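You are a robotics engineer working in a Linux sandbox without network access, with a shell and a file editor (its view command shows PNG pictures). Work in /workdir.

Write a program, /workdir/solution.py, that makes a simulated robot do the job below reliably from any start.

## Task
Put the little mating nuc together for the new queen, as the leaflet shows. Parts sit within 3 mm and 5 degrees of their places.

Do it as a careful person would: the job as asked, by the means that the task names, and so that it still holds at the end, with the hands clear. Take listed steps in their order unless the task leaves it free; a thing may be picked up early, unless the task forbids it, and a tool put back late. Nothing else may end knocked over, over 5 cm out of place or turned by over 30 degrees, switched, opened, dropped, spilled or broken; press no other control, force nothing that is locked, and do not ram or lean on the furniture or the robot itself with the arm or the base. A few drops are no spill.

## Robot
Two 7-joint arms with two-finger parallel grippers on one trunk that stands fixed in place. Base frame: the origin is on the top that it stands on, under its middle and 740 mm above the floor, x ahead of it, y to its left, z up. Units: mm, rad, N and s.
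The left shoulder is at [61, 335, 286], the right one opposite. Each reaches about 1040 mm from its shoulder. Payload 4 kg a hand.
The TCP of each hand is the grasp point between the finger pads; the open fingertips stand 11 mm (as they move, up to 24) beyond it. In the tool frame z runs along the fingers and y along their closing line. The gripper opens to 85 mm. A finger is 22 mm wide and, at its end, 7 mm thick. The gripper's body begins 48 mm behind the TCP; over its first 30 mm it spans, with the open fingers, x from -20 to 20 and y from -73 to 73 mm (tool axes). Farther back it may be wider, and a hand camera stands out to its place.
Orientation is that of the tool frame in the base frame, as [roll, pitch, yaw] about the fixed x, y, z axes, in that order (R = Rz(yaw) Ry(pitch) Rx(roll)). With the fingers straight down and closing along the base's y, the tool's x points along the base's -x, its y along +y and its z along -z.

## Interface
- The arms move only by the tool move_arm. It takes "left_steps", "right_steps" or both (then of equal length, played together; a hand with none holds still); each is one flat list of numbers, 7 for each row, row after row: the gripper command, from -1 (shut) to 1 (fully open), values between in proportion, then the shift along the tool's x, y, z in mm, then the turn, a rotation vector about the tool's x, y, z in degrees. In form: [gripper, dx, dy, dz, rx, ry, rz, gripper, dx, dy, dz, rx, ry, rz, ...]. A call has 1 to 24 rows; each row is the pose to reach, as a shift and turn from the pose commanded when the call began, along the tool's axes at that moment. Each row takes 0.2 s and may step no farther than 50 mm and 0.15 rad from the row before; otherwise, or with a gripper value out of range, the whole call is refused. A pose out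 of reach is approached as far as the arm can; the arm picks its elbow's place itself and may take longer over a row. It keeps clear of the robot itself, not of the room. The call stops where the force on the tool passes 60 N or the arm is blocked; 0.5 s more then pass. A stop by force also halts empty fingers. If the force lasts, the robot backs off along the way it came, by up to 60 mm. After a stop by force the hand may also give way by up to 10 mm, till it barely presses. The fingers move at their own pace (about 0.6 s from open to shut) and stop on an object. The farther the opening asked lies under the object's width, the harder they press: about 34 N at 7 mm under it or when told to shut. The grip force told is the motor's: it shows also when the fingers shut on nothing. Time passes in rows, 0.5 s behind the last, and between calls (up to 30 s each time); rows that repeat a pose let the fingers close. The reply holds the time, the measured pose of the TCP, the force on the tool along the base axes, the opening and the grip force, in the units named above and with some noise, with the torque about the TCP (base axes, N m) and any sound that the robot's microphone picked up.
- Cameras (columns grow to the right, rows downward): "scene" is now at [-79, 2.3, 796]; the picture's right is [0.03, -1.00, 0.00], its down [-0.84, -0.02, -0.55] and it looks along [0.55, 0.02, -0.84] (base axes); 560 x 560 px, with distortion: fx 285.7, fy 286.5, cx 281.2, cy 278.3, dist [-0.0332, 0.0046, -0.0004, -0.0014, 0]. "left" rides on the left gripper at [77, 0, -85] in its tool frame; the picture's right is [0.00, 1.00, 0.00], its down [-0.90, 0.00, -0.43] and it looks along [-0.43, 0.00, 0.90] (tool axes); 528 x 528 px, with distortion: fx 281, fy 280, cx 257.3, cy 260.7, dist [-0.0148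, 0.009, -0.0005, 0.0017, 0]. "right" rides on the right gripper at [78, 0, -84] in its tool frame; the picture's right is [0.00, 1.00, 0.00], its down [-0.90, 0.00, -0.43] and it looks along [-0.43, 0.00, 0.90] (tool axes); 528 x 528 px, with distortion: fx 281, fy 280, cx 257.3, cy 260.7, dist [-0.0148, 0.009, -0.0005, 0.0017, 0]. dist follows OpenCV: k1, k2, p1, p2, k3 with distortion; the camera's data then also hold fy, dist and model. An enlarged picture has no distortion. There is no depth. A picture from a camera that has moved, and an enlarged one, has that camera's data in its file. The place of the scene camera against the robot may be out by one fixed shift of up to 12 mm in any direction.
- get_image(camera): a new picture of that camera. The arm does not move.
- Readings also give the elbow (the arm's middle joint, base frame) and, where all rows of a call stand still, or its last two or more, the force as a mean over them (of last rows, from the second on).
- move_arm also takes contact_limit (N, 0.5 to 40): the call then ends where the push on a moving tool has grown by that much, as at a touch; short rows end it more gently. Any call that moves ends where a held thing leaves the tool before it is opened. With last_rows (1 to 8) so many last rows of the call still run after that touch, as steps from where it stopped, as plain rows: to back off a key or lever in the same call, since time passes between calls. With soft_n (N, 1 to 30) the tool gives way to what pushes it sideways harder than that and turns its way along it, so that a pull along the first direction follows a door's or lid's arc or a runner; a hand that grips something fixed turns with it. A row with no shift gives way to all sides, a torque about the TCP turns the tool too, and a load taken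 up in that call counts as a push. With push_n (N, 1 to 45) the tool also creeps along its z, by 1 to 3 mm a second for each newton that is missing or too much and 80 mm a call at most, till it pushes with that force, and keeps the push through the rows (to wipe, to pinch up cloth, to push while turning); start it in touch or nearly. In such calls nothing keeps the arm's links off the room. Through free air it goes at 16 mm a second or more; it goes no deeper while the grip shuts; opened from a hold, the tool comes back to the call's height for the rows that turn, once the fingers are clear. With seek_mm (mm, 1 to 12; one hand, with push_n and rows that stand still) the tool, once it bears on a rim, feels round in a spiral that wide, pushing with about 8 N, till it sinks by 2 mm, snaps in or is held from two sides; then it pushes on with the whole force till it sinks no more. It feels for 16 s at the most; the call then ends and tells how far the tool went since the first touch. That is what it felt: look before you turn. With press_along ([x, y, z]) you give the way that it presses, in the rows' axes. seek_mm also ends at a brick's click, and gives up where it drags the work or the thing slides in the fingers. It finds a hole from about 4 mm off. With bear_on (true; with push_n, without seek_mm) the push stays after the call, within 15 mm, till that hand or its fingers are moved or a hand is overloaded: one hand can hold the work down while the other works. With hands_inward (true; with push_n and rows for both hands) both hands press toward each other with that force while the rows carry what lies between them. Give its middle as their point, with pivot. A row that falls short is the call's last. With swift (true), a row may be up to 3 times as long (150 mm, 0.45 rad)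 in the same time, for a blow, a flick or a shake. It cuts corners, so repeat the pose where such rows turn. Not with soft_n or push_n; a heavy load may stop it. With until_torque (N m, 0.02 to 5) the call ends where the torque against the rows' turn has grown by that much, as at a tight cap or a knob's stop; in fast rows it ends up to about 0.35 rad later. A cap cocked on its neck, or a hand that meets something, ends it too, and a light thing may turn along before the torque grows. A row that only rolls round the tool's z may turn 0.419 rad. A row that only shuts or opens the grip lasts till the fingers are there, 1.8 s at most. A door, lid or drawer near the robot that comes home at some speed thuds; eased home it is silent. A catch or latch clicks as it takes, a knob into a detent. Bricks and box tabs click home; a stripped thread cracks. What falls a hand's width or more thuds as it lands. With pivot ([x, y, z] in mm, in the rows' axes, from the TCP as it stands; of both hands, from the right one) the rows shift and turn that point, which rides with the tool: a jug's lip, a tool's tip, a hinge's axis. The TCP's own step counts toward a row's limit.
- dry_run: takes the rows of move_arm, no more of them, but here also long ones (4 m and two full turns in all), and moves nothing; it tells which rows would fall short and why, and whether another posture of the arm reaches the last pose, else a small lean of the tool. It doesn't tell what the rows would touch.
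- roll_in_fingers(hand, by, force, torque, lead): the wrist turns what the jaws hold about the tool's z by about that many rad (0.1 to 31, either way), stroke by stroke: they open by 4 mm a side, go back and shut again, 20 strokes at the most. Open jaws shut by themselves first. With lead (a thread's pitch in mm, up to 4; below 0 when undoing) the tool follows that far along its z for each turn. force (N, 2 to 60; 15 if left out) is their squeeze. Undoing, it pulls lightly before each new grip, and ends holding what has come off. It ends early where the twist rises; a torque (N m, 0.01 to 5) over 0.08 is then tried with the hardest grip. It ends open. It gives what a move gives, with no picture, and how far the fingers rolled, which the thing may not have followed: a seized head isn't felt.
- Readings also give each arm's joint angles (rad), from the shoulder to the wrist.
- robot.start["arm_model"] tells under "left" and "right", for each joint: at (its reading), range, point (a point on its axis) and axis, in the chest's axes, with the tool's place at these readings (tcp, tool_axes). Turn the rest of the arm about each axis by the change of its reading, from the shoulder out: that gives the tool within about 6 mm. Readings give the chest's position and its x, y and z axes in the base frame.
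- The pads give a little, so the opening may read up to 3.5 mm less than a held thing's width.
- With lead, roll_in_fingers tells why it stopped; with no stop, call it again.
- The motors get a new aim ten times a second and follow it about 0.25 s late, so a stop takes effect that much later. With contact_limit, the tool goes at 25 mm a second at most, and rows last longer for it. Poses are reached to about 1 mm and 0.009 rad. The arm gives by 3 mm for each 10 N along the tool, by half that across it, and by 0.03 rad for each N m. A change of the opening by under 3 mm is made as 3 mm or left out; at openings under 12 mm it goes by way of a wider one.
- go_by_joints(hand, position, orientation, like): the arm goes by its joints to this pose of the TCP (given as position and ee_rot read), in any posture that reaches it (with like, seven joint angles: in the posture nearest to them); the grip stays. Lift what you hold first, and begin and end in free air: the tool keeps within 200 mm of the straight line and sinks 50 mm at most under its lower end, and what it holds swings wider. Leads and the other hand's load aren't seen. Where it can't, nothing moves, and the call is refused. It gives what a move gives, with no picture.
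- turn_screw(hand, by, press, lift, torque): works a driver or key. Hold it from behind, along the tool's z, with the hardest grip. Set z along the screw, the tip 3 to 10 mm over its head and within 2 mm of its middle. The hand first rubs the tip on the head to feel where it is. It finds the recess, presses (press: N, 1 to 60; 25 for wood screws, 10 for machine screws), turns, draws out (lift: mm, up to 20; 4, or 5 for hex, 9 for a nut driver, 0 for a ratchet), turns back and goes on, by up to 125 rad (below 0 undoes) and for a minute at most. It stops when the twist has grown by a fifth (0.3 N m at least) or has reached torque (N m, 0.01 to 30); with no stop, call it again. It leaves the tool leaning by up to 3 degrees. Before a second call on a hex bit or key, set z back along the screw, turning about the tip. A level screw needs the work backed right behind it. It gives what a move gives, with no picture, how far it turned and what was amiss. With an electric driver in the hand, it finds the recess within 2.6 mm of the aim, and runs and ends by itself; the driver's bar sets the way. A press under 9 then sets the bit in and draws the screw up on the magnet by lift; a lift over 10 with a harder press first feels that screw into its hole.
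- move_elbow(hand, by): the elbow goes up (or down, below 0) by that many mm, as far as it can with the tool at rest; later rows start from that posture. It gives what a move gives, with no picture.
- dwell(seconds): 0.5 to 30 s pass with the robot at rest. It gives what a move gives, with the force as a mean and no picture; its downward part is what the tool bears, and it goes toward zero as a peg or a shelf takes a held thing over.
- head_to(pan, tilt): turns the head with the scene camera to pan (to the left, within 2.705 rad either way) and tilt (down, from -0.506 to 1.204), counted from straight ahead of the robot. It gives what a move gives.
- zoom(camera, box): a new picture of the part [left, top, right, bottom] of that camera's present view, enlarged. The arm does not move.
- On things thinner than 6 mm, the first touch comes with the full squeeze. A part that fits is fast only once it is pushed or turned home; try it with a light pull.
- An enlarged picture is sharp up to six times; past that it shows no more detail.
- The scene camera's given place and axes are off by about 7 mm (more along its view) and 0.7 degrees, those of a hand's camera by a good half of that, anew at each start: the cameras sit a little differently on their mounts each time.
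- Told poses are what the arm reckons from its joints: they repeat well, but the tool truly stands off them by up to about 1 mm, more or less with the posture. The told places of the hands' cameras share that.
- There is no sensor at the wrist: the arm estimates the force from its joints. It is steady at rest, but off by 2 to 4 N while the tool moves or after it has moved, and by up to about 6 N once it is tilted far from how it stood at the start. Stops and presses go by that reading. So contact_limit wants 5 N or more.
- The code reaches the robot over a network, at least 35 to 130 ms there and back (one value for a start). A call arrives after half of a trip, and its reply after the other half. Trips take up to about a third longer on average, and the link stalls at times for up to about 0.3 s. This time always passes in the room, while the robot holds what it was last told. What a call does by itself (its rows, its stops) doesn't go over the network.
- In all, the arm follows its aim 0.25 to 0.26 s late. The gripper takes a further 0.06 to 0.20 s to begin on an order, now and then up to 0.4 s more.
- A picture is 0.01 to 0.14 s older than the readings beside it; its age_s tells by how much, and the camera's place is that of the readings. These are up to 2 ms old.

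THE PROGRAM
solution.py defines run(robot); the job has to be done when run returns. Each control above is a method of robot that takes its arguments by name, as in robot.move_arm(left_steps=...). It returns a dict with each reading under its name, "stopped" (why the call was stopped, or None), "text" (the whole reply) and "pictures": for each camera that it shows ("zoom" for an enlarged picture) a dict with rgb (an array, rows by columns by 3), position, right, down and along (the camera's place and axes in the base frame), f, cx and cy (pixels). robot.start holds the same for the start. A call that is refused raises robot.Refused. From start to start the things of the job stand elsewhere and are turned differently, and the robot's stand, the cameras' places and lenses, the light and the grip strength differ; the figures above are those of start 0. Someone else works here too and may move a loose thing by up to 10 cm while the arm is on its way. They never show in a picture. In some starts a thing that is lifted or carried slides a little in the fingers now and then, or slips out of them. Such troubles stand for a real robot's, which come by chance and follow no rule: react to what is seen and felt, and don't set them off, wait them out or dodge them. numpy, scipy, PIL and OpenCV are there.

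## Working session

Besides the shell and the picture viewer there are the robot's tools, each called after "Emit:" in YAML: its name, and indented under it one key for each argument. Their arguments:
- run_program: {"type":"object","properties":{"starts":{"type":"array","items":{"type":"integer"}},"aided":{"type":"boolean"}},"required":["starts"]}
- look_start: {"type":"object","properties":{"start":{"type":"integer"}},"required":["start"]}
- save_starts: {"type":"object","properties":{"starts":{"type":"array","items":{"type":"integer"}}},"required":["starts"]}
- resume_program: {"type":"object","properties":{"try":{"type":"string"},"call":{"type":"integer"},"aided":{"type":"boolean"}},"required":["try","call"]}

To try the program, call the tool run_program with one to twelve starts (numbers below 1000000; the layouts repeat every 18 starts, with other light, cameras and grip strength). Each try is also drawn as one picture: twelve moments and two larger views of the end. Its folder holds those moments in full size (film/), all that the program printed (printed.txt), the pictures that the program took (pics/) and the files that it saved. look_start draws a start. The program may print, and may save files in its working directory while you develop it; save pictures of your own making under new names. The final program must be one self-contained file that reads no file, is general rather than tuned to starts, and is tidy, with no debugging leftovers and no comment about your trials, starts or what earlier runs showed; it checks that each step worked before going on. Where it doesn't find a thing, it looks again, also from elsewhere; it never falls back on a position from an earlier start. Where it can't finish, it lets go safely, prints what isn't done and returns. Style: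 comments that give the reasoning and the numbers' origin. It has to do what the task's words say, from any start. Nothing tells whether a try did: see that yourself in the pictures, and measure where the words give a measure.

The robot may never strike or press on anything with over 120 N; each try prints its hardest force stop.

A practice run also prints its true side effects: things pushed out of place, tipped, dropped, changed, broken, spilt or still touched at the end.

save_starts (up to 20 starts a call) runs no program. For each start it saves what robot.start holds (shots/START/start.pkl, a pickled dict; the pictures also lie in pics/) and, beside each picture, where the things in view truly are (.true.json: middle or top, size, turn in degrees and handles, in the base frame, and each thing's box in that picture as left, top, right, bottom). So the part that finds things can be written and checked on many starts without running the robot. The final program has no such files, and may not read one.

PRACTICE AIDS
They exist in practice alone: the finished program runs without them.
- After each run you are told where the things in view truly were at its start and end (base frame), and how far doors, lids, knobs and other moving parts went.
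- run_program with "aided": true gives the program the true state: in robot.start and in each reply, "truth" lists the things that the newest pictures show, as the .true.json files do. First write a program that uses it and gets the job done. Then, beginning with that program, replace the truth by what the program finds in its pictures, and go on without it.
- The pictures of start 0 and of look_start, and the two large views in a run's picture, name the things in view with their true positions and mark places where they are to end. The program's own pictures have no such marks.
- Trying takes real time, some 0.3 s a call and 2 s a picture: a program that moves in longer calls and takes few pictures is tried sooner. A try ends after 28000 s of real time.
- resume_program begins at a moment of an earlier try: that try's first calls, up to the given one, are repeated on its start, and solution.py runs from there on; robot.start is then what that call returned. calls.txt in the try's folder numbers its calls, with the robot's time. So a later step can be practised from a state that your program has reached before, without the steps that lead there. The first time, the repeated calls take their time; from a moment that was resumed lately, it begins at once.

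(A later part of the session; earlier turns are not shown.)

```bash
cd /workdir; cat src/d_find.py src/e_arm.py src/f_grips.py
```

```text
# ---------------------------------------------------------------- searching pictures for a shape

def painted(view, things):
    """What these things and the robot put into every second pixel of a picture: distances and colour numbers."""
    rays = view.rays(np.stack(np.meshgrid(*(np.arange(0, n, 2) for n in view.size)), -1)).astype(np.float32)
    depth, colour = np.full(rays.shape[:2], np.inf, np.float32), np.full(rays.shape[:2], -1)
    for thing in [t for t in things if not t.shape.clear] + view.grippers():
        T = thing.place(view.tools)
        eye = apply(inv(T), view.T[:3, 3])
        for solid in thing.shape.solids:
            pixels = view.project(apply(T, solid.corners))[0] / 2
            (x0, y0), (x1, y1) = np.clip([pixels.min(0), pixels.max(0) + 2], 0, 9999).astype(int)
            rate = rays[y0:y1, x0:x1] @ (T[:3, :3] @ solid.normals.T).astype(np.float32) + 1e-9
            cross = (solid.offsets - solid.normals @ eye).astype(np.float32) / rate
            enter = np.where(rate < 0, cross, 0).max(-1)
            hit = (enter < np.where(rate > 0, cross, np.inf).min(-1)) & (enter < depth[y0:y1, x0:x1])
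            depth[y0:y1, x0:x1][hit] = enter[hit]
            colour[y0:y1, x0:x1][hit] = COLOUR_NUMBER.get(solid.colour, -1)
    for *centre, radius in () if view.balls is None else view.balls:
        way = centre - view.T[:3, 3]
        depth[rays @ way > np.sqrt(max(way @ way - radius ** 2, 0))] = 0
    return rays, depth, colour


class Clues:
    """How much each pixel of a picture speaks for or against a shape's colours, given the things already known."""

    def __init__(self, view, shape, known):
        self.view, self.shape = view, shape
        self.rays, self.depth, colour = painted(view, known)
        tints = view.tints()[::2, ::2]
        explained = np.where(colour == COLOUR_NUMBER["paper"], 1, likeness(tints, colour) * (colour >= 0))
        explained = cv2.dilate(explained.astype(np.float32), np.ones((2, 2)))
        self.colours, self.layer = np.unique(shape.spots[1], return_inverse=True)
        like = np.stack([likeness(tints, c) for c in self.colours])
        self.gain, self.loss = like * (1 - 0.9 * explained) * (self.depth > 100), 0.5 * (1 - like)
        self.any_gain = self.gain.max(0)

    def cells(self, pixels):
        x, y = np.moveaxis(np.clip(pixels / 2 + 0.5, 0, np.array(self.depth.shape[::-1]) - 1).astype(int), -1, 0)
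        return y, x

    def scores(self, R, p):
        """For many poses at once: the share of the shape's picture with the right colour, less that with a wrong one.
        Where the colour goes on beyond the outline, it belongs to something larger and counts less."""
        view, (points, _, shares) = self.view, self.shape.spots
        eye = view.T[:3, 3]
        way = np.einsum("nij,ni->nj", R, eye - p) - self.shape.middle
        world = points @ R.transpose(0, 2, 1) + p[:, None]
        pixels = view.project(world)[0]
        y, x = self.cells(pixels)
        open_ = view.contains(pixels) & (np.linalg.norm(world - eye, axis=2) < self.depth[y, x] + 8)
        weight = shares[np.argmax(way @ DIRECTIONS.T, 1)] * open_
        rim = view.project(self.shape.hull @ R.transpose(0, 2, 1) + p[:, None])[0]
        rim = rim[np.arange(len(p))[:, None], np.argmax(rim @ COMPASS.T, 1)]
        around = np.concatenate([rim, (rim + np.roll(rim, 1, 1)) / 2], 1)
        around += unit(around - around.mean(1, keepdims=True)) * (2 + 6 * view.f / np.linalg.norm(way, axis=1))[:, None, None]
        beyond = self.any_gain[self.cells(around)].mean(1)
        return (np.sum(weight * self.gain[self.layer, y, x], 1) * (1 - beyond)
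                - np.sum(weight * self.loss[self.layer, y, x], 1))

    def guesses(self, R, heights):
        """Places for the shape in these turns and at these heights that put a spot of it on a pixel of its colour."""
        points, _, shares = self.shape.spots
        spot = RANDOM.choice(len(points), len(R), p=shares.sum(0, float) / shares.sum(dtype=float))
        rays = np.zeros((len(R), 3))
        for layer, gain in enumerate(self.gain):
            chance = (cv2.blur(gain, (2, 2)) ** 3 * (self.rays[..., 2] < -0.25)).ravel().astype(float) + 1e-12
            some = self.layer[spot] == layer
            rays[some] = self.rays.reshape(-1, 3)[RANDOM.choice(len(chance), some.sum(), p=chance / chance.sum())]
        lever, eye = np.einsum("nij,nj->ni", R, points[spot]), self.view.T[:3, 3]
        return eye + rays * ((heights + lever[:, 2] - eye[2]) / np.minimum(rays[:, 2], -0.1))[:, None] - lever


COMPASS = np.array([(np.cos(a), np.sin(a)) for a in np.arange(8) * np.pi / 4])


def search(shape, views, known, stands_on=None, near=None, around=130, wanted=6):
    """The likeliest rough poses of a shape: upright on a top of a given height, or else in any turn.

    Guesses from the pixels of its colours climb in random steps; a guess that lies flat on the mat stays flat.
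    """
    clues = [Clues(view, shape, known) for view in views]

    def lowest(R):
        return (shape.hull @ R.transpose(0, 2, 1))[..., 2].min(1)

    def score(R, p):
        middle = p + R @ shape.middle
        fair = (p[:, 2] + lowest(R) > -3) & (np.abs(middle[:, :2] - (450, 0)) < (550, 800)).all(1)  # within reach
        if near is not None:
            fair &= np.linalg.norm(middle[:, :2] - near[:2], axis=1) < around + shape.radius
        return np.where(fair, sum(c.scores(R, p) for c in clues), -9)

    def distinct(R, p, scores, count, mm, degrees):
        middles, taken, free = p + R @ shape.middle, [], np.ones(len(p), bool)
        while len(taken) < count and free.any():
            i = np.flatnonzero(free)[scores[free].argmax()]
            taken.append(i)
            free &= ((np.linalg.norm(middles - middles[i], axis=1) > mm)
                     | (np.sum(R * R[i], (1, 2)) < 1 + 2 * np.cos(np.radians(degrees))))
        return np.array(taken)

    count = 4000
    kind = RANDOM.integers(0, 3 if stands_on is None else 1, count)  # upright, lying, or anyhow
    R = np.where((kind == 1)[:, None, None], shape.rests[RANDOM.integers(0, len(shape.rests), count)], np.eye(3))
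    R = Rotation.from_euler("z", RANDOM.uniform(0, 2 * np.pi, (count, 1))).as_matrix() @ R
    flat = kind < 2
    R[~flat] = Rotation.random(np.sum(~flat), RANDOM).as_matrix()
    flat &= (RANDOM.random(count) < 0.7) | (stands_on is not None)
    heights = (MAT if stands_on is None else stands_on) + ~flat * 110 * RANDOM.random(count) ** 3 - lowest(R)
    p = np.vstack([c.guesses(R[k], heights[k]) for c, k in zip(clues, np.array_split(np.arange(count), len(clues)))])
    scores = score(R, p)
    for keep, size in zip((100, 80, 60, 50, 40, 30, 24, 20, 16, 14, 12, 12), np.geomspace(0.3, 0.02, 12)):
        best = distinct(R, p, scores, keep, 0.4 * shape.radius, 35)
        parents = np.repeat(best, 800 // keep)
        R, p, flat = R[parents], p[parents], flat[parents]
        steps = RANDOM.normal(0, size, (len(p), 6)) * RANDOM.uniform(0.2, 1.3, (len(p), 2)).repeat(3, 1)
        steps[flat, 2:5], steps[::800 // keep] = 0, 0
        middles = p + R @ shape.middle + steps[:, :3] * 0.7 * shape.radius
        R = Rotation.from_rotvec(1.5 * steps[:, 3:]).as_matrix() @ R
        p = middles - R @ shape.middle
        scores = score(R, p)
    return [pose(p[i], R[i]) for i in distinct(R, p, scores, wanted, 0.4 * shape.radius, 35)]


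def balance(view, things=()):
    """Learn a camera's colour cast from the mat: from where it is known to lie, else from the commonest dark grey."""
    rays, _, colour = painted(view, things)
    tints = view.tints()[::2, ::2]
    if things:
        tints = tints[colour == COLOUR_NUMBER["mat"]]
    else:
        ground = view.T[:2, 3] + rays[..., :2] * (view.T[2, 3] / np.maximum(-rays[..., 2:], 0.01))
        tints = tints[(np.abs(ground - (500, 0)) < (250, 400)).all(-1)]
    tints = tints[(np.abs(tints - (0, 0, 4.5)) < (0.15, 0.15, 0.4)).all(1), :2]
    if len(tints) > 200:
        some = tints[::len(tints) // 200]
        close = np.linalg.norm(some[:, None] - some, axis=2) < 0.025
        view.camera.cast[:2] += some[close[close.sum(1).argmax()]].mean(0)


def search_board(view):
    """The two ways round in which the board's rectangle covers the most grey mat and the least bare wood."""
    best = -np.inf, None
    grid = np.stack([*np.meshgrid(np.arange(-800, 800, 5), np.arange(-600, 600, 5)), np.full((240, 320), MAT)], -1)
    middle = shift(450)
    tints = view.tints(view.project(apply(middle, grid))[0])
    evidence = (likeness(tints, COLOUR_NUMBER["mat"]) - (tints[..., 0] - tints[..., 1] > 0.35)).astype(np.float32)
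    for degrees in range(180):
        T = turn(EZ, degrees)
        turned = sample(evidence, (apply(T, grid)[..., :2] - grid[0, 0, :2]) / 5)
        cover = cv2.blur(turned, (846 // 5, 306 // 5), borderType=cv2.BORDER_CONSTANT)
        if cover.max() > best[0]:
            best = cover.max(), middle @ T @ shift(*grid.reshape(-1, 3)[cover.argmax(), :2])
    return [best[1], best[1] @ turn(EZ, 180)]


def gap_between(thing, others):
    """The narrowest gap from a resting thing to the others and the table; below 0 where it would reach into one."""
    points = apply(thing.T, thing.shape.probes)
    gaps = [points[:, 2].min()]
    for other in others:
        if other is not thing and other.holder is not thing and not other.held:
            T = other.place()
            gaps.append(other.shape.distance(apply(inv(T), points)).min())
            gaps.append(thing.shape.distance(apply(inv(thing.T) @ T, other.shape.probes)).min())
    return min(gaps)


def standing(T, give=1.0):
    """A prior for fit: the thing stands level at this pose's height, give or take so many mm."""
    return shift(*T[:3, 3]) @ turn(EZ, heading(T)), [50, 50, give, 0.003, 0.003, 0.5]


def best_of(thing, poses, views, others, reaches=(8, 4, 2, 1.2), within=0.8, prior=None):
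    """Fit the thing from each of these poses and leave it at the best; the results as (score, pose), best first."""
    results = []
    for thing.T in poses:
        fit(views, [thing], others, reaches, prior and {thing: prior(thing.T)})
        score = agreement(views, thing, others, within)
        if prior is None:  # a resting thing neither floats nor sinks into another
            score /= 1 + (gap_between(thing, others) / (5 * within)) ** 4
        results.append((score, thing.T))
    results.sort(key=lambda result: -result[0])
    thing.T = results[0][1]
    return results


# ---------------------------------------------------------------- the arms

class Trouble(Exception):
    """A step did not work out as planned."""


def rows_between(A, B, long_way=False, mm=45, degrees=8):
    """Poses from A to B in steps that one row may make. The fingers swing the short way and roll either way."""
    across = np.cross(A[:3, 2], B[:3, 2])
    swing = unit(across) * np.arctan2(np.linalg.norm(across), A[:3, 2] @ B[:3, 2])
    roll = np.radians(heading(inv(pose(R=rot(swing)) @ A) @ B))
    if long_way:
        roll -= np.copysign(2 * np.pi, roll)
    count = int(max(apart(A, B) / mm, np.degrees(np.hypot(roll, np.linalg.norm(swing))) / degrees)) + 1
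    return [pose(A[:3, 3] + k * (B[:3, 3] - A[:3, 3]), rot(k * swing) @ A[:3, :3] @ rot(k * roll * EZ))
            for k in np.arange(1, count + 1) / count]


def raised(T, by):
    return shift(z=by) @ T


class Arm:
    """One arm: its joints' geometry, its camera, its last readings and the opening that it was last asked for."""

    def __init__(self, name, start):
        self.name, self.side = name, 1 if name == "left" else -1
        model, chest = start["arm_model"][name], pose(start["chest position"], np.transpose(start["chest axes"]))
        self.zero, self.range = np.array(model["at"]), np.array(model["range"])
        self.points, self.axes = apply(chest, model["point"]), unit(model["axis"] @ chest[:3, :3].T)
        self.tool = chest @ pose(model["tcp"], Rotation.from_matrix(np.transpose(model["tool_axes"])).as_matrix())
        self.read(start)
        self.asked, self.camera = 85, Camera(name)
        self.eye = inv(self.T) @ View(start["pictures"][name], self.camera).told

    def read(self, reply):
        position, turned, force, joints, self.opening = (
            reply[f"{self.name}_{key}"] for key in ("position", "ee_rot", "force", "joint angles", "opening"))
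        self.T = pose(position, Rotation.from_euler("xyz", turned).as_matrix())
        self.force, self.q = np.array(force), np.array(joints)

    def chain(self, q):
        """The tool's pose at these joint angles, and a point and the axis of each joint."""
        R, p, points, axes = np.eye(3), np.zeros(3), [], []
        for point, axis, by in zip(self.points, self.axes, q - self.zero):
            points.append(R @ point + p)
            axes.append(R @ axis)
            R = R @ rot(axis * by)
            p = points[-1] - R @ point
        return pose(p, R) @ self.tool, np.array(points), np.array(axes)

    def balls(self, q):
        """The links as a string of balls (x, y, z, radius), from the foot to the gripper."""
        points = self.chain(q)[1]
        stations = [points[0] * (1, 1, 0), points[1], points[3], points[5], points[6]]
        centres = np.vstack([np.linspace(a, b, n) for a, b, n in zip(stations, stations[1:], (5, 8, 6, 4))])
        return np.c_[centres, np.full(len(centres), 58)]

    def might_reach(self, T):
        """A quick test: the wrist lies 310 mm behind the TCP, and the elbow lets it be 245 to 730 mm off the shoulder."""
        return 290 < np.linalg.norm(apply(T, (0, 0, -310)) - self.points[1]) < 715

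    def pulled_in(self, T):
        """The pose, drawn level toward the shoulder as far as it needs to be within reach."""
        *level, up = apply(T, (0, 0, -310)) - self.points[1]
        excess = np.linalg.norm(level) - np.sqrt(max(700 ** 2 - up ** 2, 0))
        return shift(*(-unit(level) * max(excess, 0))) @ T

    def follow(self, q, rows):
        """The joints at each row, as the arm takes the least joint motion; None if one would come near its limit."""
        course = []
        low, high = np.minimum(self.range[:, 0] + 0.15, q), np.maximum(self.range[:, 1] - 0.15, q)
        low[3] = min(0.35, q[3])  # a stretched elbow makes the other joints race
        for row in rows:
            for _ in range(2):
                T, points, axes = self.chain(q)
                J = np.vstack([np.cross(axes, T[:3, 3] - points).T / 300, axes.T])
                miss = np.append((row[:3, 3] - T[:3, 3]) / 300, cv2.Rodrigues(row[:3, :3] @ T[:3, :3].T)[0])
                step = J.T @ np.linalg.solve(J @ J.T + 1e-4 * np.eye(6), miss)
                q = q + step
                if np.abs(step).max() > 0.5:
                    return None
            if np.any(q < low - 0.02) or np.any(q > high + 0.02):
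                return None
            course.append(q)
        return course


# ---------------------------------------------------------------- ways to hold the parts, and their places in the nuc

class Grip:
    """The tool's pose in a part's frame, the width between the pads, and how much the grip is disliked."""

    def __init__(self, T, width, cost):
        self.T, self.width, self.cost = T, width, cost


def grips(anchors, closing, width, approaches, beyond, leans=(0,), cost=0.0, skews=(0,)):
    """Grips with the fingertips so far beyond an anchor, leaning about the closing line, the camera on either side.
    A skew leans the hand toward one finger, to keep it off a wall; friction holds the part askew between the pads."""
    found = []
    for anchor, approach, lean, skew, side in itertools.product(anchors, approaches, leans, skews, (1, -1)):
        y, z = side * unit(closing), apply(turn(closing, lean), approach)
        depth = beyond + width / 2 * abs(np.sin(np.radians(skew))) - fingertip(width)
        T = pose(anchor, np.c_[np.cross(y, z), y, z]) @ turn(EX, skew) @ shift(z=depth)
        found.append(Grip(T, width, cost + abs(lean) / 25 + abs(skew) / 5))
    return found


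def round_grips(anchor, width, approach, beyond, leans, cost=0.0):
    return [grip for a in np.radians(range(0, 180, 30))
            for grip in grips([anchor], (np.cos(a), np.sin(a), 0), width, [approach], beyond, leans, cost)]


SLIGHT, WIDE = (0, 12, -12, 25, -25), (0, 20, -20, 40, -40)
ANY = (0, 22, -22, 45, -45, 67, -67, 90, -90)

# The bars are held by their top 8 mm only: deeper, the fingers' links would meet the nuc's ledge or the next part.
# The costly grips serve to take up a part that lies on its side, for the other hand to take it over.
FRAME_GRIPS = (grips([(0, 0, 74)], EX, 12, [-EZ], 4, SLIGHT)
               + grips([(0, y, 74) for y in (-30, 30)], EX, 12, [-EZ], 4, WIDE, 3)
               + grips([(0, y, 39) for y in (-28, 0, 28)], EZ, 78, [EX, -EX], 2.5, SLIGHT, 4)
               + grips([(0, y, 72) for y in (-61, 61)], EZ, 12, [EX, -EX], 3, (0,), 6)
               + grips([(0, 45, 30)], EX, 8, [-EY], 4, WIDE, 4) + grips([(0, -45, 30)], EX, 8, [EY], 4, WIDE, 4)
               + grips([(0, 0, 4)], EX, 8, [EZ], 4, WIDE, 4))
EXCLUDER_GRIPS = (grips([(0, 0, 81)], EX, 12, [-EZ], 4, SLIGHT)
                  + grips([(0, y, 81) for y in (-20, 20)], EX, 12, [-EZ], 4, WIDE, 3)
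                  + grips([(2.3, y, 80) for y in (-20, 20)], EZ, 10, [-EX], 0, (0,), 6)
                  + grips([(-2.3, y, 80) for y in (-20, 20)], EZ, 10, [EX], 0, (0,), 6)
                  + grips([(0, 48, 35)], EX, 3, [-EY], 8, WIDE, 4) + grips([(0, -48, 35)], EX, 3, [EY], 8, WIDE, 4)
                  + grips([(0, 0, 5)], EX, 3, [EZ], 8, WIDE, 4))
FEEDER_GRIPS = (grips([(0, 0, 68)], EY, 12, [-EZ], 9, SLIGHT)
                + grips([(0, y, 66) for y in (-28, 28)], EX, 56, [-EZ], 6, WIDE, 4))
SLIDE_GRIPS = (grips([(0, -15.5, 67)], EX, 14, [apply(turn(EX, 10), -EZ)], 5, (0, -10, 15, 35, 55, 80))
               + grips([(0, 0, z) for z in (18, 30, 36, 42, 54)], EX, 48, [EY, -EY], 4, WIDE, 2, (0, 8, -8))
               + grips([(0, 0, 6)], EX, 48, [EZ], 8, WIDE, 2)
               + grips([(x, 0, 37) for x in (-12, 12)], EZ, 74, [EY, -EY], 3, SLIGHT, 4)
               + grips([(18, 0, 25)], EY, 3, [-EX], 8, WIDE, 2) + grips([(-18, 0, 25)], EY, 3, [EX], 8, WIDE, 2)
               + grips([(0, 0, 6)], EY, 3, [EZ], 8, WIDE, 2))
for slide_grip in SLIDE_GRIPS[:12]:  # from the knob's side, the camera sees the slide's foot and the channel
    slide_grip.cost += 3 * (slide_grip.T[0, 1] > 0)
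CROWN_GRIPS = round_grips((20, 0, 11), 15, -EZ, 5, SLIGHT[:3])
for crown_grip in CROWN_GRIPS:  # from over the near end, the camera sees three of the clear board's edges
    crown_grip.cost += 1.5 * (1 - crown_grip.T[0, 0])
PLUG_GRIPS = (round_grips((0, 0, 27), 24, -EZ, 5, (0,)) + round_grips((0, 0, 28.5), 24, -EZ, 4, (22, -22))
              + round_grips((0, 0, 31), 24, -EZ, 3.5, (42, -42), 6) + round_grips((0, 0, 6), 15, EZ, 3, ANY, 3)
              + grips([(0, 0, 16.5)], EZ, 33, [EY, -EY], 4, WIDE, 4))
CORK_GRIPS = (round_grips((0, 0, 16), 34, -EZ, 4, ANY) + round_grips((0, 0, 4), 24, EZ, 3, SLIGHT[:3], 3)
              + grips([(0, 0, 11)], EZ, 22, [EY, -EY], 4, WIDE, 4))
ROOF_GRIPS = grips([(0, 0, 44)], EY, 16, [-EZ], 7, SLIGHT)


class Part(Thing):
    """A part and what is to become of it.

    seat: its origin in the body's frame when it is in. turns: the headings in which it fits there. stops: offsets from
    the seat at which it is looked at on its way in; the second is 7 mm above where it first has to fit. nudges: the
    directions in which that fit is tight. homes: its poses in the board's racks. key: the height in the part at which
    it has to fit. push: the force (N) with which it may be pushed home; tapered ends need more to centre themselves.
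    """

    def __init__(self, name, shape, grips_=(), seat=None, turns=(), stops=(), nudges=(), homes=(), key=0, push=8):
        super().__init__(shape)
        self.name, self.grips, self.nudges, self.homes = name, grips_, nudges, homes
        self.key, self.push = key * EZ, push
        self.seats = [pose(seat) @ turn(EZ, degrees) for degrees in turns]
        self.stops = [np.array(stop if np.ndim(stop) else (0, 0, stop), float) for stop in stops]
        self.round = len(turns) > 2
        self.grip = None  # by which it is held
        self.anchor = None  # its pose in the fingers when it was last seen to have moved there
        self.views = []  # close pictures of it where it lies now
        self.sure = False  # is its pose known well enough to reach for it?
        self.last = None  # where it was lost from sight


def list_steps():
    """The leaflet's steps in their order; within a step the order is free."""
    both, any_way = (0, 180), range(0, 360, 30)
    slides = [Part(name, shape, SLIDE_GRIPS, (x, -70.3, 8), (0,), [(0, -3, 115), 48, 32], [EY, EX],
                   [shift(rack, -115, MAT) @ turn(EZ, a) for a in both])
              for name, shape, x, rack in (("vent slide", GREEN, CHANNEL, -20), ("entrance slide", RED, -CHANNEL, -95))]
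    return [
        [Part("queen excluder", EXCLUDER, EXCLUDER_GRIPS, (GROOVE, 0, 12), both, [118, 94, 79, 62], [EX, EY],
              [shift(-349, -75, MAT)])],
        [Part("feeder", FEEDER, FEEDER_GRIPS, (63.1, 0, 12), both, [118, 94, 74], [EY, EX])],
        [Part("comb frame", FRAME, FRAME_GRIPS, (x, 0, 19), both, [110, 29, 17], [EY], [shift(rack, -75, MAT)], key=66)
         for x, rack in zip(NOTCHES, (-175, -233, -291))],
        slides,
        [Part("crown board", CROWN, CROWN_GRIPS, (0, 0, 99), (0,), [55, 15], [EY, EX],
              [shift(275, -88, 19) @ turn(EZ, a) for a in both])],
        [Part("cork", CORK, CORK_GRIPS, (FEED_HOLE, 0, 93), any_way, [45, 16], [EX, EY], [shift(118, -120, 22)],
              push=14),
         Part("cell plug", PLUG, PLUG_GRIPS, (CELL_HOLE, 0, 82.5), any_way, [55, 26], [EX, EY], [shift(50, -120, 11)],
              push=14)],
        [Part("roof", ROOF, ROOF_GRIPS, (0, 0, 97), both, [55, 18], [EY, EX])],
    ]
```

```bash
cd /workdir; cat src/g_cell.py src/h_watch.py
```

```text
# ---------------------------------------------------------------- moving and looking

DOWN = pose(R=np.diag([-1.0, 1.0, -1.0]))  # fingers straight down
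RELEASE = 5  # mm by which the jaws open to let go in the nuc; there is no room for more beside the end frames


def lean(T):
    """Degrees by which a tool's fingers point off straight down."""
    return 180 - tilt(T)


def backed(T, by):
    return T @ shift(z=-by)


def unturned(goal, T, key):
    """The goal in the orientation of T if that is near enough, with the key point (tool frame) kept in its place.

    The wrist's joints stick within 0.009 rad, so asking for a smaller turn only shakes the tool about.
    """
    return goal if angle(T, goal) > 0.6 else pose(apply(goal, key) - T[:3, :3] @ key, T[:3, :3])


class Cell:
    """The robot among the things on the table: it knows where they are, moves clear of them and looks at them."""

    def __init__(self, robot):
        self.robot = robot
        self.arms = {name: Arm(name, robot.start) for name in ("left", "right")}
        self.scene = Camera("scene")
        self.board, self.leaflet, self.body = Thing(BOARD), Thing(LEAFLET, slack=25), Part("nuc body", BODY)
        self.steps = list_steps()
        self.parts = [part for step in self.steps for part in step]
        self.mast = Thing(MAST, np.eye(4))

    def other(self, arm):
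        return self.arms["left" if arm.name == "right" else "right"]

    def tools(self):
        return {name: arm.T for name, arm in self.arms.items()}

    def things(self, *but):
        """All things whose poses are known, but these."""
        return [t for t in (self.board, self.leaflet, self.body, *self.parts)
                if t.T is not None and t not in but and not (self.body in but and t.holder is self.body)]

    def load(self, arm):
        return next((part for part in self.parts if part.holder == arm.name), None)

    # ---- room

    def gap(self, T, opening, obstacles, load=None):
        """The narrowest gap, up to 40 mm, from a gripper at T and its load (a thing in the tool frame) to the table
        and the obstacles."""
        points, room = gripper_probes(round(opening))
        if load is not None:
            points = np.vstack([points, apply(load.T, load.shape.probes)])
            room = np.append(room, np.zeros(len(load.shape.probes)))
        gap = min(40, (points @ T[2, :3] + T[2, 3] - room).min())
        for thing in obstacles:
            shape, relative = thing.shape, inv(thing.place(self.tools())) @ T
            reach = np.maximum(shape.high - shape.middle, 0) + 45 + thing.slack
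            if np.any(np.abs(apply(relative, (0, 0, -50)) - shape.middle) > reach + 200):
                continue
            local = apply(relative, points)
            near = np.all(np.abs(local - shape.middle) < reach, 1)
            if near.any():
                gap = min(gap, (shape.distance(local[near]) - room[near]).min() - thing.slack)
                if gap < 15 and shape.radius < 100:  # a thin part could slip between the gripper's probes
                    gap = min(gap, gripper_shape(round(opening)).distance(apply(inv(relative), shape.probes)).min())
        return gap

    def obstacles(self, arm, *but):
        """What this arm has to keep clear of: the things, the mast and the other hand."""
        other = self.other(arm)
        return self.things(self.load(arm), *but) + [self.mast, Thing(gripper_shape(round(other.opening)), other.T)]

    def links_clear(self, arm, q):
        mine, theirs = arm.balls(q)[6:, :3], self.other(arm).balls(self.other(arm).q)[:, :3]
        mine = np.vstack([mine, apply(arm.chain(q)[0], [(60, 0, -110), (0, 0, -90)])])
        return (np.linalg.norm(mine[:, None] - theirs, axis=2).min() > 125 and mine[:-2, 2].min() > 130
                and (self.leaflet.T is None or LEAFLET.distance(apply(inv(self.leaflet.T), mine[:-2])).min() > 70))

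    def route(self, arm, goal, start=None, q=None, load=None, but=None, opening=None):
        """Rows to the goal through free air, and the joints there; None if there is no way.

        The straight way is tried first, then ways up, over and down, each with the wrist rolling either way round.
        """
        start, q, load = (arm.T, arm.q, self.load(arm)) if start is None else (start, q, load)
        obstacles, opening = self.obstacles(arm, but), min(opening or arm.asked or arm.opening, 85)
        points = gripper_probes(round(opening))[0]
        if load is not None:
            points = np.vstack([points, apply(load.T, load.shape.corners)])
        ends = (start, goal)
        lows = [apply(T, points)[:, 2].min() for T in ends]
        near = [min(12, self.gap(T, opening, obstacles, load) - 1.5) for T in ends]
        # What isn't modelled, or has been moved unseen, is 116 mm high at most; the leaflet is 265 mm high.
        for height in (0, 135, 200, 310)[int(min(lows) < 125 and apart(start, goal) > 130):]:
            up, over = (arm.pulled_in(raised(T, height - low)) if low < height else T for T, low in zip(ends, lows))
            for long_way in (False, True):
                legs = [rows_between(start, up) + [up] if up is not start else [], rows_between(up, over, long_way),
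                        [over] + rows_between(over, goal) if over is not goal else []]
                wanted = np.repeat([near[0], 12 if height else min(near), near[1]], [len(leg) for leg in legs])
                rows = sum(legs, [])
                course = arm.follow(q, rows)
                if course is None:
                    continue
                halves = [nudged(A, step_between(A, B) / 2) for A, B in zip([start] + rows, rows)]
                wanted = np.minimum(wanted, np.maximum(min(near), [min(apart(T, E) for E in ends) / 4 for T in halves]))
                if (all(self.gap(T, opening, obstacles, load) >= w for *pair, w in zip(rows, halves, wanted) for T in pair)
                        and all(self.links_clear(arm, joints) for joints in course[::-2])):
                    return rows, course[-1]
        return None

    @contextmanager
    def imagined(self, arm, T, q):
        """For planning: as if the arm stood so."""
        real = arm.T, arm.q
        arm.T, arm.q = T, q
        try:
            yield
        finally:
            arm.T, arm.q = real

    # ---- moves

    def take_in(self, reply):
        for arm in self.arms.values():
            arm.read(reply)
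            part = self.load(arm)
            if part is not None and arm.asked == 0 and arm.opening < max(part.grip.width - 5, 0.5):
                part.last, arm.asked = apply(arm.T @ part.T, part.shape.middle), part.grip.width + RELEASE
                part.T, part.holder, part.sure = None, None, False
                raise Trouble(f"the {part.name} has left the fingers")

    def play(self, arm, rows, then_open=None, **options):
        """Run the tool through these poses, and in the last set another opening if one is given.
        Tells why the robot stopped early, or None."""
        for first in range(0, len(rows), 20):  # 20 rows turn by less than half a turn
            moves = [inv(arm.T) @ row for row in rows[first:first + 20]]
            steps = [float(x) for M in moves for x in (arm.asked / 42.5 - 1, *M[:3, 3], *np.degrees(rotvec(M)))]
            if then_open and first + 20 >= len(rows):
                arm.asked, steps[-7] = then_open, then_open / 42.5 - 1
            reply = self.robot.move_arm(**{f"{arm.name}_steps": steps}, **options)
            self.take_in(reply)
            if reply["stopped"]:
                return reply["stopped"]
        return None

    def jaws(self, arm, opening):
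        arm.asked = min(opening, 85)
        self.play(arm, [arm.T])

    def feel_to(self, arm, goal, force=7, mm=5, start=None):
        """A slow straight move that ends at a touch; tells whether it got there. If the tool is not quite at the
        given start, the first row brings it onto the line."""
        return self.play(arm, rows_between(arm.T if start is None else start, goal, mm=mm), contact_limit=force) is None

    def travel(self, arm, goal, rows=None):
        if rows is None:
            rows = (self.route(arm, goal) or [None])[0]
        if rows is None:
            raise Trouble(f"the {arm.name} hand has no free way")
        stopped = self.play(arm, rows)
        if stopped or apart(arm.T, goal) > 12 or angle(arm.T, goal) > 3:
            raise Trouble(f"the {arm.name} hand did not arrive: {stopped or 'it fell short'}")

    def park(self, arm, tidy=False):
        """Put the hand out to its side, above the leaflet's height, and set its joints mid-range where need be."""
        place = shift(440, 420 * arm.side, 350)
        if apart(arm.T, place) > 20:
            roll = heading(pose(R=Rotation.align_vectors([-EZ], [arm.T[:3, 2]])[0].as_matrix()) @ arm.T @ DOWN)
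            for more in (0, 60, -60, 120, -120, 180):
                goal = place @ turn(EZ, roll + more) @ DOWN
                way = self.route(arm, goal)
                if way:
                    self.travel(arm, goal, way[0])
                    break
            else:
                self.play(arm, rows_between(arm.T, arm.pulled_in(raised(arm.T, max(0, 370 - arm.T[2, 3])))))
                tidy = True
        if (tidy or np.abs(arm.q[[0, 2, 4]]).max() > 1.7 or arm.q[[1, 5]].min() < 0) and self.load(arm) is None:
            turned = Rotation.from_matrix((turn(EZ, 140) @ DOWN)[:3, :3]).as_euler("xyz")
            self.take_in(self.robot.go_by_joints(hand=arm.name, position=place[:3, 3].tolist(), orientation=turned.tolist(),
                                                 like=[-0.2 * arm.side, 0.3, 0, 1.4, 0, 1.4, 0]))
        arm.parked = arm.T, arm.q

    # ---- looks

    def look(self, arm, target=None, radius=None):
        """A picture from a hand's camera (or with None from the scene camera), enlarged round a target if given."""
        camera = arm.camera if arm else self.scene
        first = self.robot.start["pictures"][camera.name]
        size = len(first["rgb"])
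        centre, half = np.full(2, size / 2), size / 2
        if target is not None:
            T = (arm.T @ arm.eye if arm else View(first, camera).told) @ camera.mount
            *across, depth = apply(inv(T), target)
            half = np.clip(radius * first["f"] / max(depth, 1), size / 12, size / 2)
            centre = np.clip((first["cx"], first["cy"]) + first["f"] * np.array(across) / max(depth, 1), half, size - half)
        picture = self.robot.zoom(camera=camera.name, box=[*map(float, centre - half), *map(float, centre + half)])
        balls = np.vstack([a.balls(a.q)[:None if a is not arm else -4] for a in self.arms.values()])
        openings = {name: a.opening for name, a in self.arms.items()}
        view = View(picture["pictures"]["zoom"], camera, self.tools(), openings, balls)
        if arm:  # the joints' readings place the camera more truly than the picture's data do
            view.told = arm.T @ arm.eye
        return view

    def go_and_see(self, arm, points, earlier=(), slants=(35,), distances=(220, 300), subjects=(), room=15):
        """Bring the hand's camera to where it sees these points well, from another side than the earlier views."""
        target, options = (points.min(0) + points.max(0)) / 2, []
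        for azimuth, slant, distance in itertools.product(range(0, 360, 30), slants, distances):
            # The target is put 13.5 degrees off the tool's axis, where the fingers hide the least around it.
            T = turn(EZ, azimuth) @ turn(EY, 13.5 - slant) @ DOWN
            sight = apply(T @ turn(EY, -13.5), EZ)
            T[:3, 3] = target - distance * sight - T[:3, :3] @ arm.eye[:3, 3]
            alike = max([unit(target - view.T[:3, 3]) @ sight for view in earlier], default=0)
            if arm.might_reach(T):
                options.append((apart(arm.T, T) / 400 + angle(arm.T, T) / 150 + 12 * max(alike - 0.65, 0)
                                + (distance - distances[0]) / 100 + abs(slant - slants[0]) / 30 + RANDOM.random() / 3, T))
        obstacles, other, good = self.obstacles(arm), self.other(arm), []
        if self.gap(arm.T, 85, obstacles) > 15:  # open fingers hide less
            arm.asked = 85
        for cost, T in sorted(options, key=lambda option: option[0]):
            if len(good) < 14 and self.gap(T, arm.asked, obstacles) > room:
                hidden = covered(apply(T, arm.eye[:3, 3]), points, [t for t in obstacles if t not in subjects],
                                 self.tools(), other.balls(other.q))
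                good.append((cost + 5 * hidden.mean(), T))
        for _, T in sorted(good, key=lambda option: option[0]):
            way = self.route(arm, T)
            if way:
                return self.travel(arm, T, way[0])
        raise Trouble(f"the {arm.name} hand finds no place to look from")

    def free_arm_for(self, point):
        """The empty hand that is nearer to a point; the other one makes room."""
        arm = min((a for a in self.arms.values() if self.load(a) is None),
                  key=lambda a: np.linalg.norm(a.points[1] - point) + np.linalg.norm(a.T[:3, 3] - point) / 4)
        self.park(self.other(arm))
        return arm


# ---------------------------------------------------------------- finding the things and keeping track of them

SEEN = 0.16  # agreement from which a close picture shows the thing; a wrong pose scores under 0.1
FIXED = [1e-3] * 3 + [1e-5] * 3  # deviations of a prior that lets nothing move


def middle_of(thing):
    return apply(thing.place(), thing.shape.middle)


def displacement(shape, A, B):
    """How far any corner of a shape is apart between two poses."""
    return np.linalg.norm(apply(A, shape.hull) - apply(B, shape.hull), axis=1).max()


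def turned_over(shape, T):
    """The pose, and those that look much like it: half turns about the middle of the shape's main solid."""
    centre = pose(shape.middle if shape.solids[0].round or shape is FRAME else shape.solids[0].corners.mean(0))
    axes = (EZ,) if shape in (BODY, CROWN, ROOF) else (EX, EY, EZ)
    return [T] + [T @ centre @ turn(axis, 180) @ inv(centre) for axis in axes]


def pinched(part, T):
    """A part's pose in the tool frame once the jaws have shut on it at T. Flat pads square and centre what they hold,
    but leave a round knob turned as it was."""
    off = T @ part.grip.T
    spin = rotvec(off) * (EY + EZ if part.shape is CROWN else EY)
    pinch = shift(z=fingertip(part.grip.width) - 5)
    return pinch @ pose((inv(pinch) @ off @ pinch)[:3, 3] * (1, 0, 1), rot(spin)) @ inv(pinch) @ inv(part.grip.T)


class Watch(Cell):
    def survey(self):
        """Find everything, and on the way learn how the cameras sit on their mounts."""
        for arm in self.arms.values():  # nothing is known yet: up first, then aside
            self.play(arm, rows_between(arm.T, arm.pulled_in(raised(arm.T, max(0, 350 - arm.T[2, 3])))))
        for arm in sorted(self.arms.values(), key=lambda a: -a.side * a.T[1, 3]):
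            self.park(arm)
        board, body = self.board, self.body
        wide = self.look(None)
        balance(wide)
        best_of(board, search_board(wide), [wide], [], (20, 10, 6), 4, standing)
        scene = self.look(None, board.T[:3, 3], 520)
        balance(scene, [board])
        # The leaflet is white like several parts, so it has to be known first. It stands about square to the board.
        poses = search(LEAFLET, [scene], [board], 0, board.T[:3, 3], wanted=2)
        x, y, _ = apply(inv(board.T), poses[0][:3, 3])
        poses += [board.T @ shift(x + dx, y + dy, -board.T[2, 3]) for dx in range(-80, 81, 40) for dy in (-30, 0, 30)]
        leaflets = [T for _, T in best_of(self.leaflet, poses, [scene], [board], (30, 15, 8), 4, standing)[:3]]
        body.T = search(BODY, [scene], self.things(), MAT, board.T[:3, 3], 430)[0]

        # Each hand looks at its end of the board, then at the body from two sides, which tells its camera's offset.
        views = []
        ends = sorted(apply(board.T, [(-270, -10, 30), (270, -10, 30)]), key=lambda end: -end[1])
        for arm, end in zip(self.arms.values(), ends):
            self.park(self.other(arm))
            self.go_and_see(arm, end[None], slants=(10, 25), distances=(340, 300), room=30)
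            views.append(self.look(arm))
            balance(views[-1], self.things())
            for count, distance in enumerate((320, 250)):
                self.go_and_see(arm, middle_of(body)[None], views[len(views) - count:], (30, 20), (distance, 320), [body], 30)
                views.append(self.look(arm))
        # A camera's own finger pads are the one thing whose place it knows exactly.
        pads, cameras = [Thing(PADS, np.eye(4), name) for name in self.arms], [a.camera for a in self.arms.values()]
        priors = {pad: (pad.T, FIXED) for pad in pads}
        fit(views, pads, (), (16, 10, 6, 3, 1.5), priors, cameras)
        best_of(board, [board.T, board.T @ turn(EZ, 180)], views, [body], (25, 12, 6, 3), 2, standing)
        poses = search(BODY, views, self.things(body), MAT, body.T[:3, 3], wanted=2)
        best_of(body, poses + turned_over(BODY, poses[0])[1:], views, self.things(), (12, 6, 3), 2, standing)
        priors[board] = standing(raised(board.T, -board.T[2, 3]), 0.3)
        priors[body] = standing(raised(body.T, MAT - body.T[2, 3]), 0.3)
        fit(views, [board, body, *pads], [self.leaflet], (6, 4, 2.5, 1.5, 1.5), priors, cameras)
        fit([scene], [board, body], [self.leaflet], (25, 15, 8, 4, 3), {t: (t.T, FIXED) for t in (board, body)},
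            [self.scene])
        body.sure = agreement(views, body, self.things(), 1.5) > SEEN
        views.append(scene)
        best_of(self.leaflet, leaflets, views, [board, body], (15, 8, 5), 4, standing)

        # Parts that stand in their racks come first, and large parts before small: what is known misleads no search.
        for part in self.parts:
            if part.homes and self.spot(part, views, in_rack=True)[0][0] < SEEN:
                part.T = None
        for part in sorted((p for p in self.parts if p.T is None), key=lambda p: -p.shape.radius):
            if self.spot(part, views)[0][0] < SEEN / 2:
                part.T = None
        for part in self.parts:
            part.sure = part.T is not None and tilt(part.T) < 5

    def spot(self, part, views, near=None, in_rack=False):
        """Rough poses of a part from far pictures, as (score, pose), the best first."""
        others, poses = self.things(part), [self.board.T @ home for home in part.homes]
        if in_rack:
            return best_of(part, poses, views, others, (4, 2.5), 1.5, lambda T: (T, [2] * 3 + [0.03] * 3))
        if part is self.body:
            poses = search(BODY, views, others, MAT, near, wanted=3)
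            return best_of(part, poses + turned_over(BODY, poses[0])[1:], views, self.things(), (12, 6, 3), 1.5,
                           lambda T: standing(T, 5))
        return best_of(part, poses + search(part.shape, views, others, near=near), views, others, (8, 4, 2.5), 1.5)

    def inspect(self, part):
        """Look at a resting part from near and from several sides; tells whether it is there."""
        middle, part.views = middle_of(part), []
        arm = self.free_arm_for(middle)
        points = apply(part.T, part.shape.hull * 0.9 + part.shape.middle * 0.1)
        for slant in (30, 45, 45)[:2 + (part.shape in (RED, GREEN))]:  # a slide's knob may hide under it
            try:
                self.go_and_see(arm, points, part.views, (slant, 20), (240, 320), [part])
            except Trouble:
                if not part.views:
                    raise
            part.views.append(self.look(arm, middle, part.shape.radius + 35))
        if part is self.body:
            poses = [part.T] + search(BODY, part.views, self.things(part), MAT, middle, wanted=2)
            score = best_of(part, [turned for T in poses for turned in turned_over(BODY, T)], part.views, self.things(),
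                            (15, 8, 4, 2, 1.2), prior=lambda T: standing(T, 5))
        else:
            others = self.things(part)
            best_of(part, [part.T] + search(part.shape, part.views, others, near=middle, wanted=3), part.views, others)
            score = best_of(part, turned_over(part.shape, part.T), part.views, others, (5, 2.5, 1.2, 1))
        if part.round and tilt(part.T) > 8:  # of a round part's headings, take the one with a level x axis
            part.T = pose(part.T[:3, 3], np.c_[(x := unit(np.cross(EZ, part.T[:3, 2]))), np.cross(part.T[:3, 2], x), part.T[:3, 2]])
        part.sure = score[0][0] > SEEN
        return part.sure

    def find(self, part, afresh=False):
        """Make sure of a resting part's pose: look where it should be, then around there, then everywhere.
        Afresh: what was taken for the part may have been something else, so begin with everywhere."""
        if afresh:
            part.last = None
        elif part.T is not None:
            if part.sure:
                return
            part.last = middle_of(part)
            if self.inspect(part):
                return
        places = list(apply(self.board.T, [(x, y, 20) for x in (-300, 0, 300) for y in (-110, 110)]))
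        for near, spots in ((part.last, [part.last] * 2), (None, places)):
            if spots[0] is None:
                continue
            if part is not self.body:
                part.T = None
            views = []
            for spot in sorted(spots, key=lambda p: p[1]):
                arm = self.free_arm_for(spot)
                try:
                    self.go_and_see(arm, np.array([(*spot[:2], 40)]), views[-1:], (20, 10, 35), (330, 380), [part], 30)
                except Trouble:
                    continue
                views.append(self.look(arm))
            if near is None:
                self.park(arm)
                views.append(self.look(None, self.board.T[:3, 3], 620))
            for score, part.T in self.spot(part, views, near)[:2] if views else ():
                if score > SEEN / 4 and self.inspect(part):
                    return
        if part is not self.body:
            part.T = None
        raise Trouble(f"the {part.name} is nowhere to be seen")

    def track(self, thing, views, but=None):
        """Bring a resting thing's pose up to date; the agreement with the last of the pictures."""
        start, others, results = thing.T, self.things(but), []
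        expected, sigma = standing(start, 2) if thing is self.body else (start, [3, 3, 2, 0.02, 0.02, 0.1])
        for reaches, loose in (((2, 1.2, 1), 1), ((10, 5, 2.5, 1.5, 1), 2)):
            thing.T = start
            fit(views, [thing], others, reaches, {thing: (expected, np.multiply(sigma, loose))})
            score = agreement(views[-1:], thing, others)
            # Most of the time nothing has moved, so a pose farther off has to agree better by that much more.
            results.append((score / (1 + min(displacement(thing.shape, start, thing.T), 20) / 30), score, thing.T))
        _, score, T = max(results, key=lambda result: result[0])
        thing.T = T if score > SEEN / 2 else start
        return score

    def track_held(self, part, views, fresh=False, side=None):
        """Bring a held part's pose up to date from its own hand's pictures; tells by how many mm it has slipped.

        One camera judges depth poorly, so the pose is kept tied to the anchor unless another agrees clearly better.
        With a picture from the side, by the other hand, the body is fitted too, and so is that camera's place, because
        the two arms' readings disagree by a millimetre or two.
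        """
        others, anchor, body, cameras = self.things(), part.anchor, self.body.T, []
        pinch = shift(z=fingertip(part.grip.width) - 5)
        if side:
            cameras, views = [Camera(side.camera.name)], views + [side]
            cameras[0].cast, side.told, side.camera = side.camera.cast, side.T, cameras[0]

        def attempt(start, reaches, slide, swing):
            part.T, self.body.T = start, body
            priors = {part: (start, [slide, 0.3, slide, 0.004, swing, swing if part.shape is CROWN else 0.004])}
            if side:
                priors[self.body], side.camera.mount = standing(body, 2), np.eye(4)
            fit(views, list(priors), others, reaches, priors, cameras)
            inward = -(inv(pinch) @ part.T @ inv(anchor) @ pinch)[2, 3]  # its weight can only draw it outward
            return agreement(views, part, others) * (inward < 3), part.T, self.body.T

        reaches = (4, 2.5, 1.5, 1) if fresh or side else (1.5, 1)
        steady = attempt(anchor, reaches, 1.5, 0.015) if fresh else attempt(anchor, reaches, 0.7, 0.005)
        loose = [attempt(anchor, (3, 1.5, 1), 3, 0.05), attempt(anchor, (10, 5, 2.5, 1.5, 1), 6, 0.15)]
        if max(result[0] for result in (steady, *loose)) < 1.5 * SEEN:
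            loose += [attempt(pinch @ shift(z=dz) @ turn(EY, a) @ inv(pinch) @ anchor, (8, 4, 2, 1), 6, 0.15)
                      for a, dz in ((0, 6), (12, 2), (-12, 2), (25, 2), (-25, 2), (45, 2), (-45, 2))]
        best = max(loose, key=lambda result: result[0])
        slip = displacement(part.shape, anchor, best[1])
        slipped = best[0] > max(1.25 * steady[0] + 0.03, SEEN) and slip > 1.2
        _, part.T, self.body.T = best if slipped else steady
        if slipped or fresh:
            part.anchor = part.T
        return slip * slipped
```

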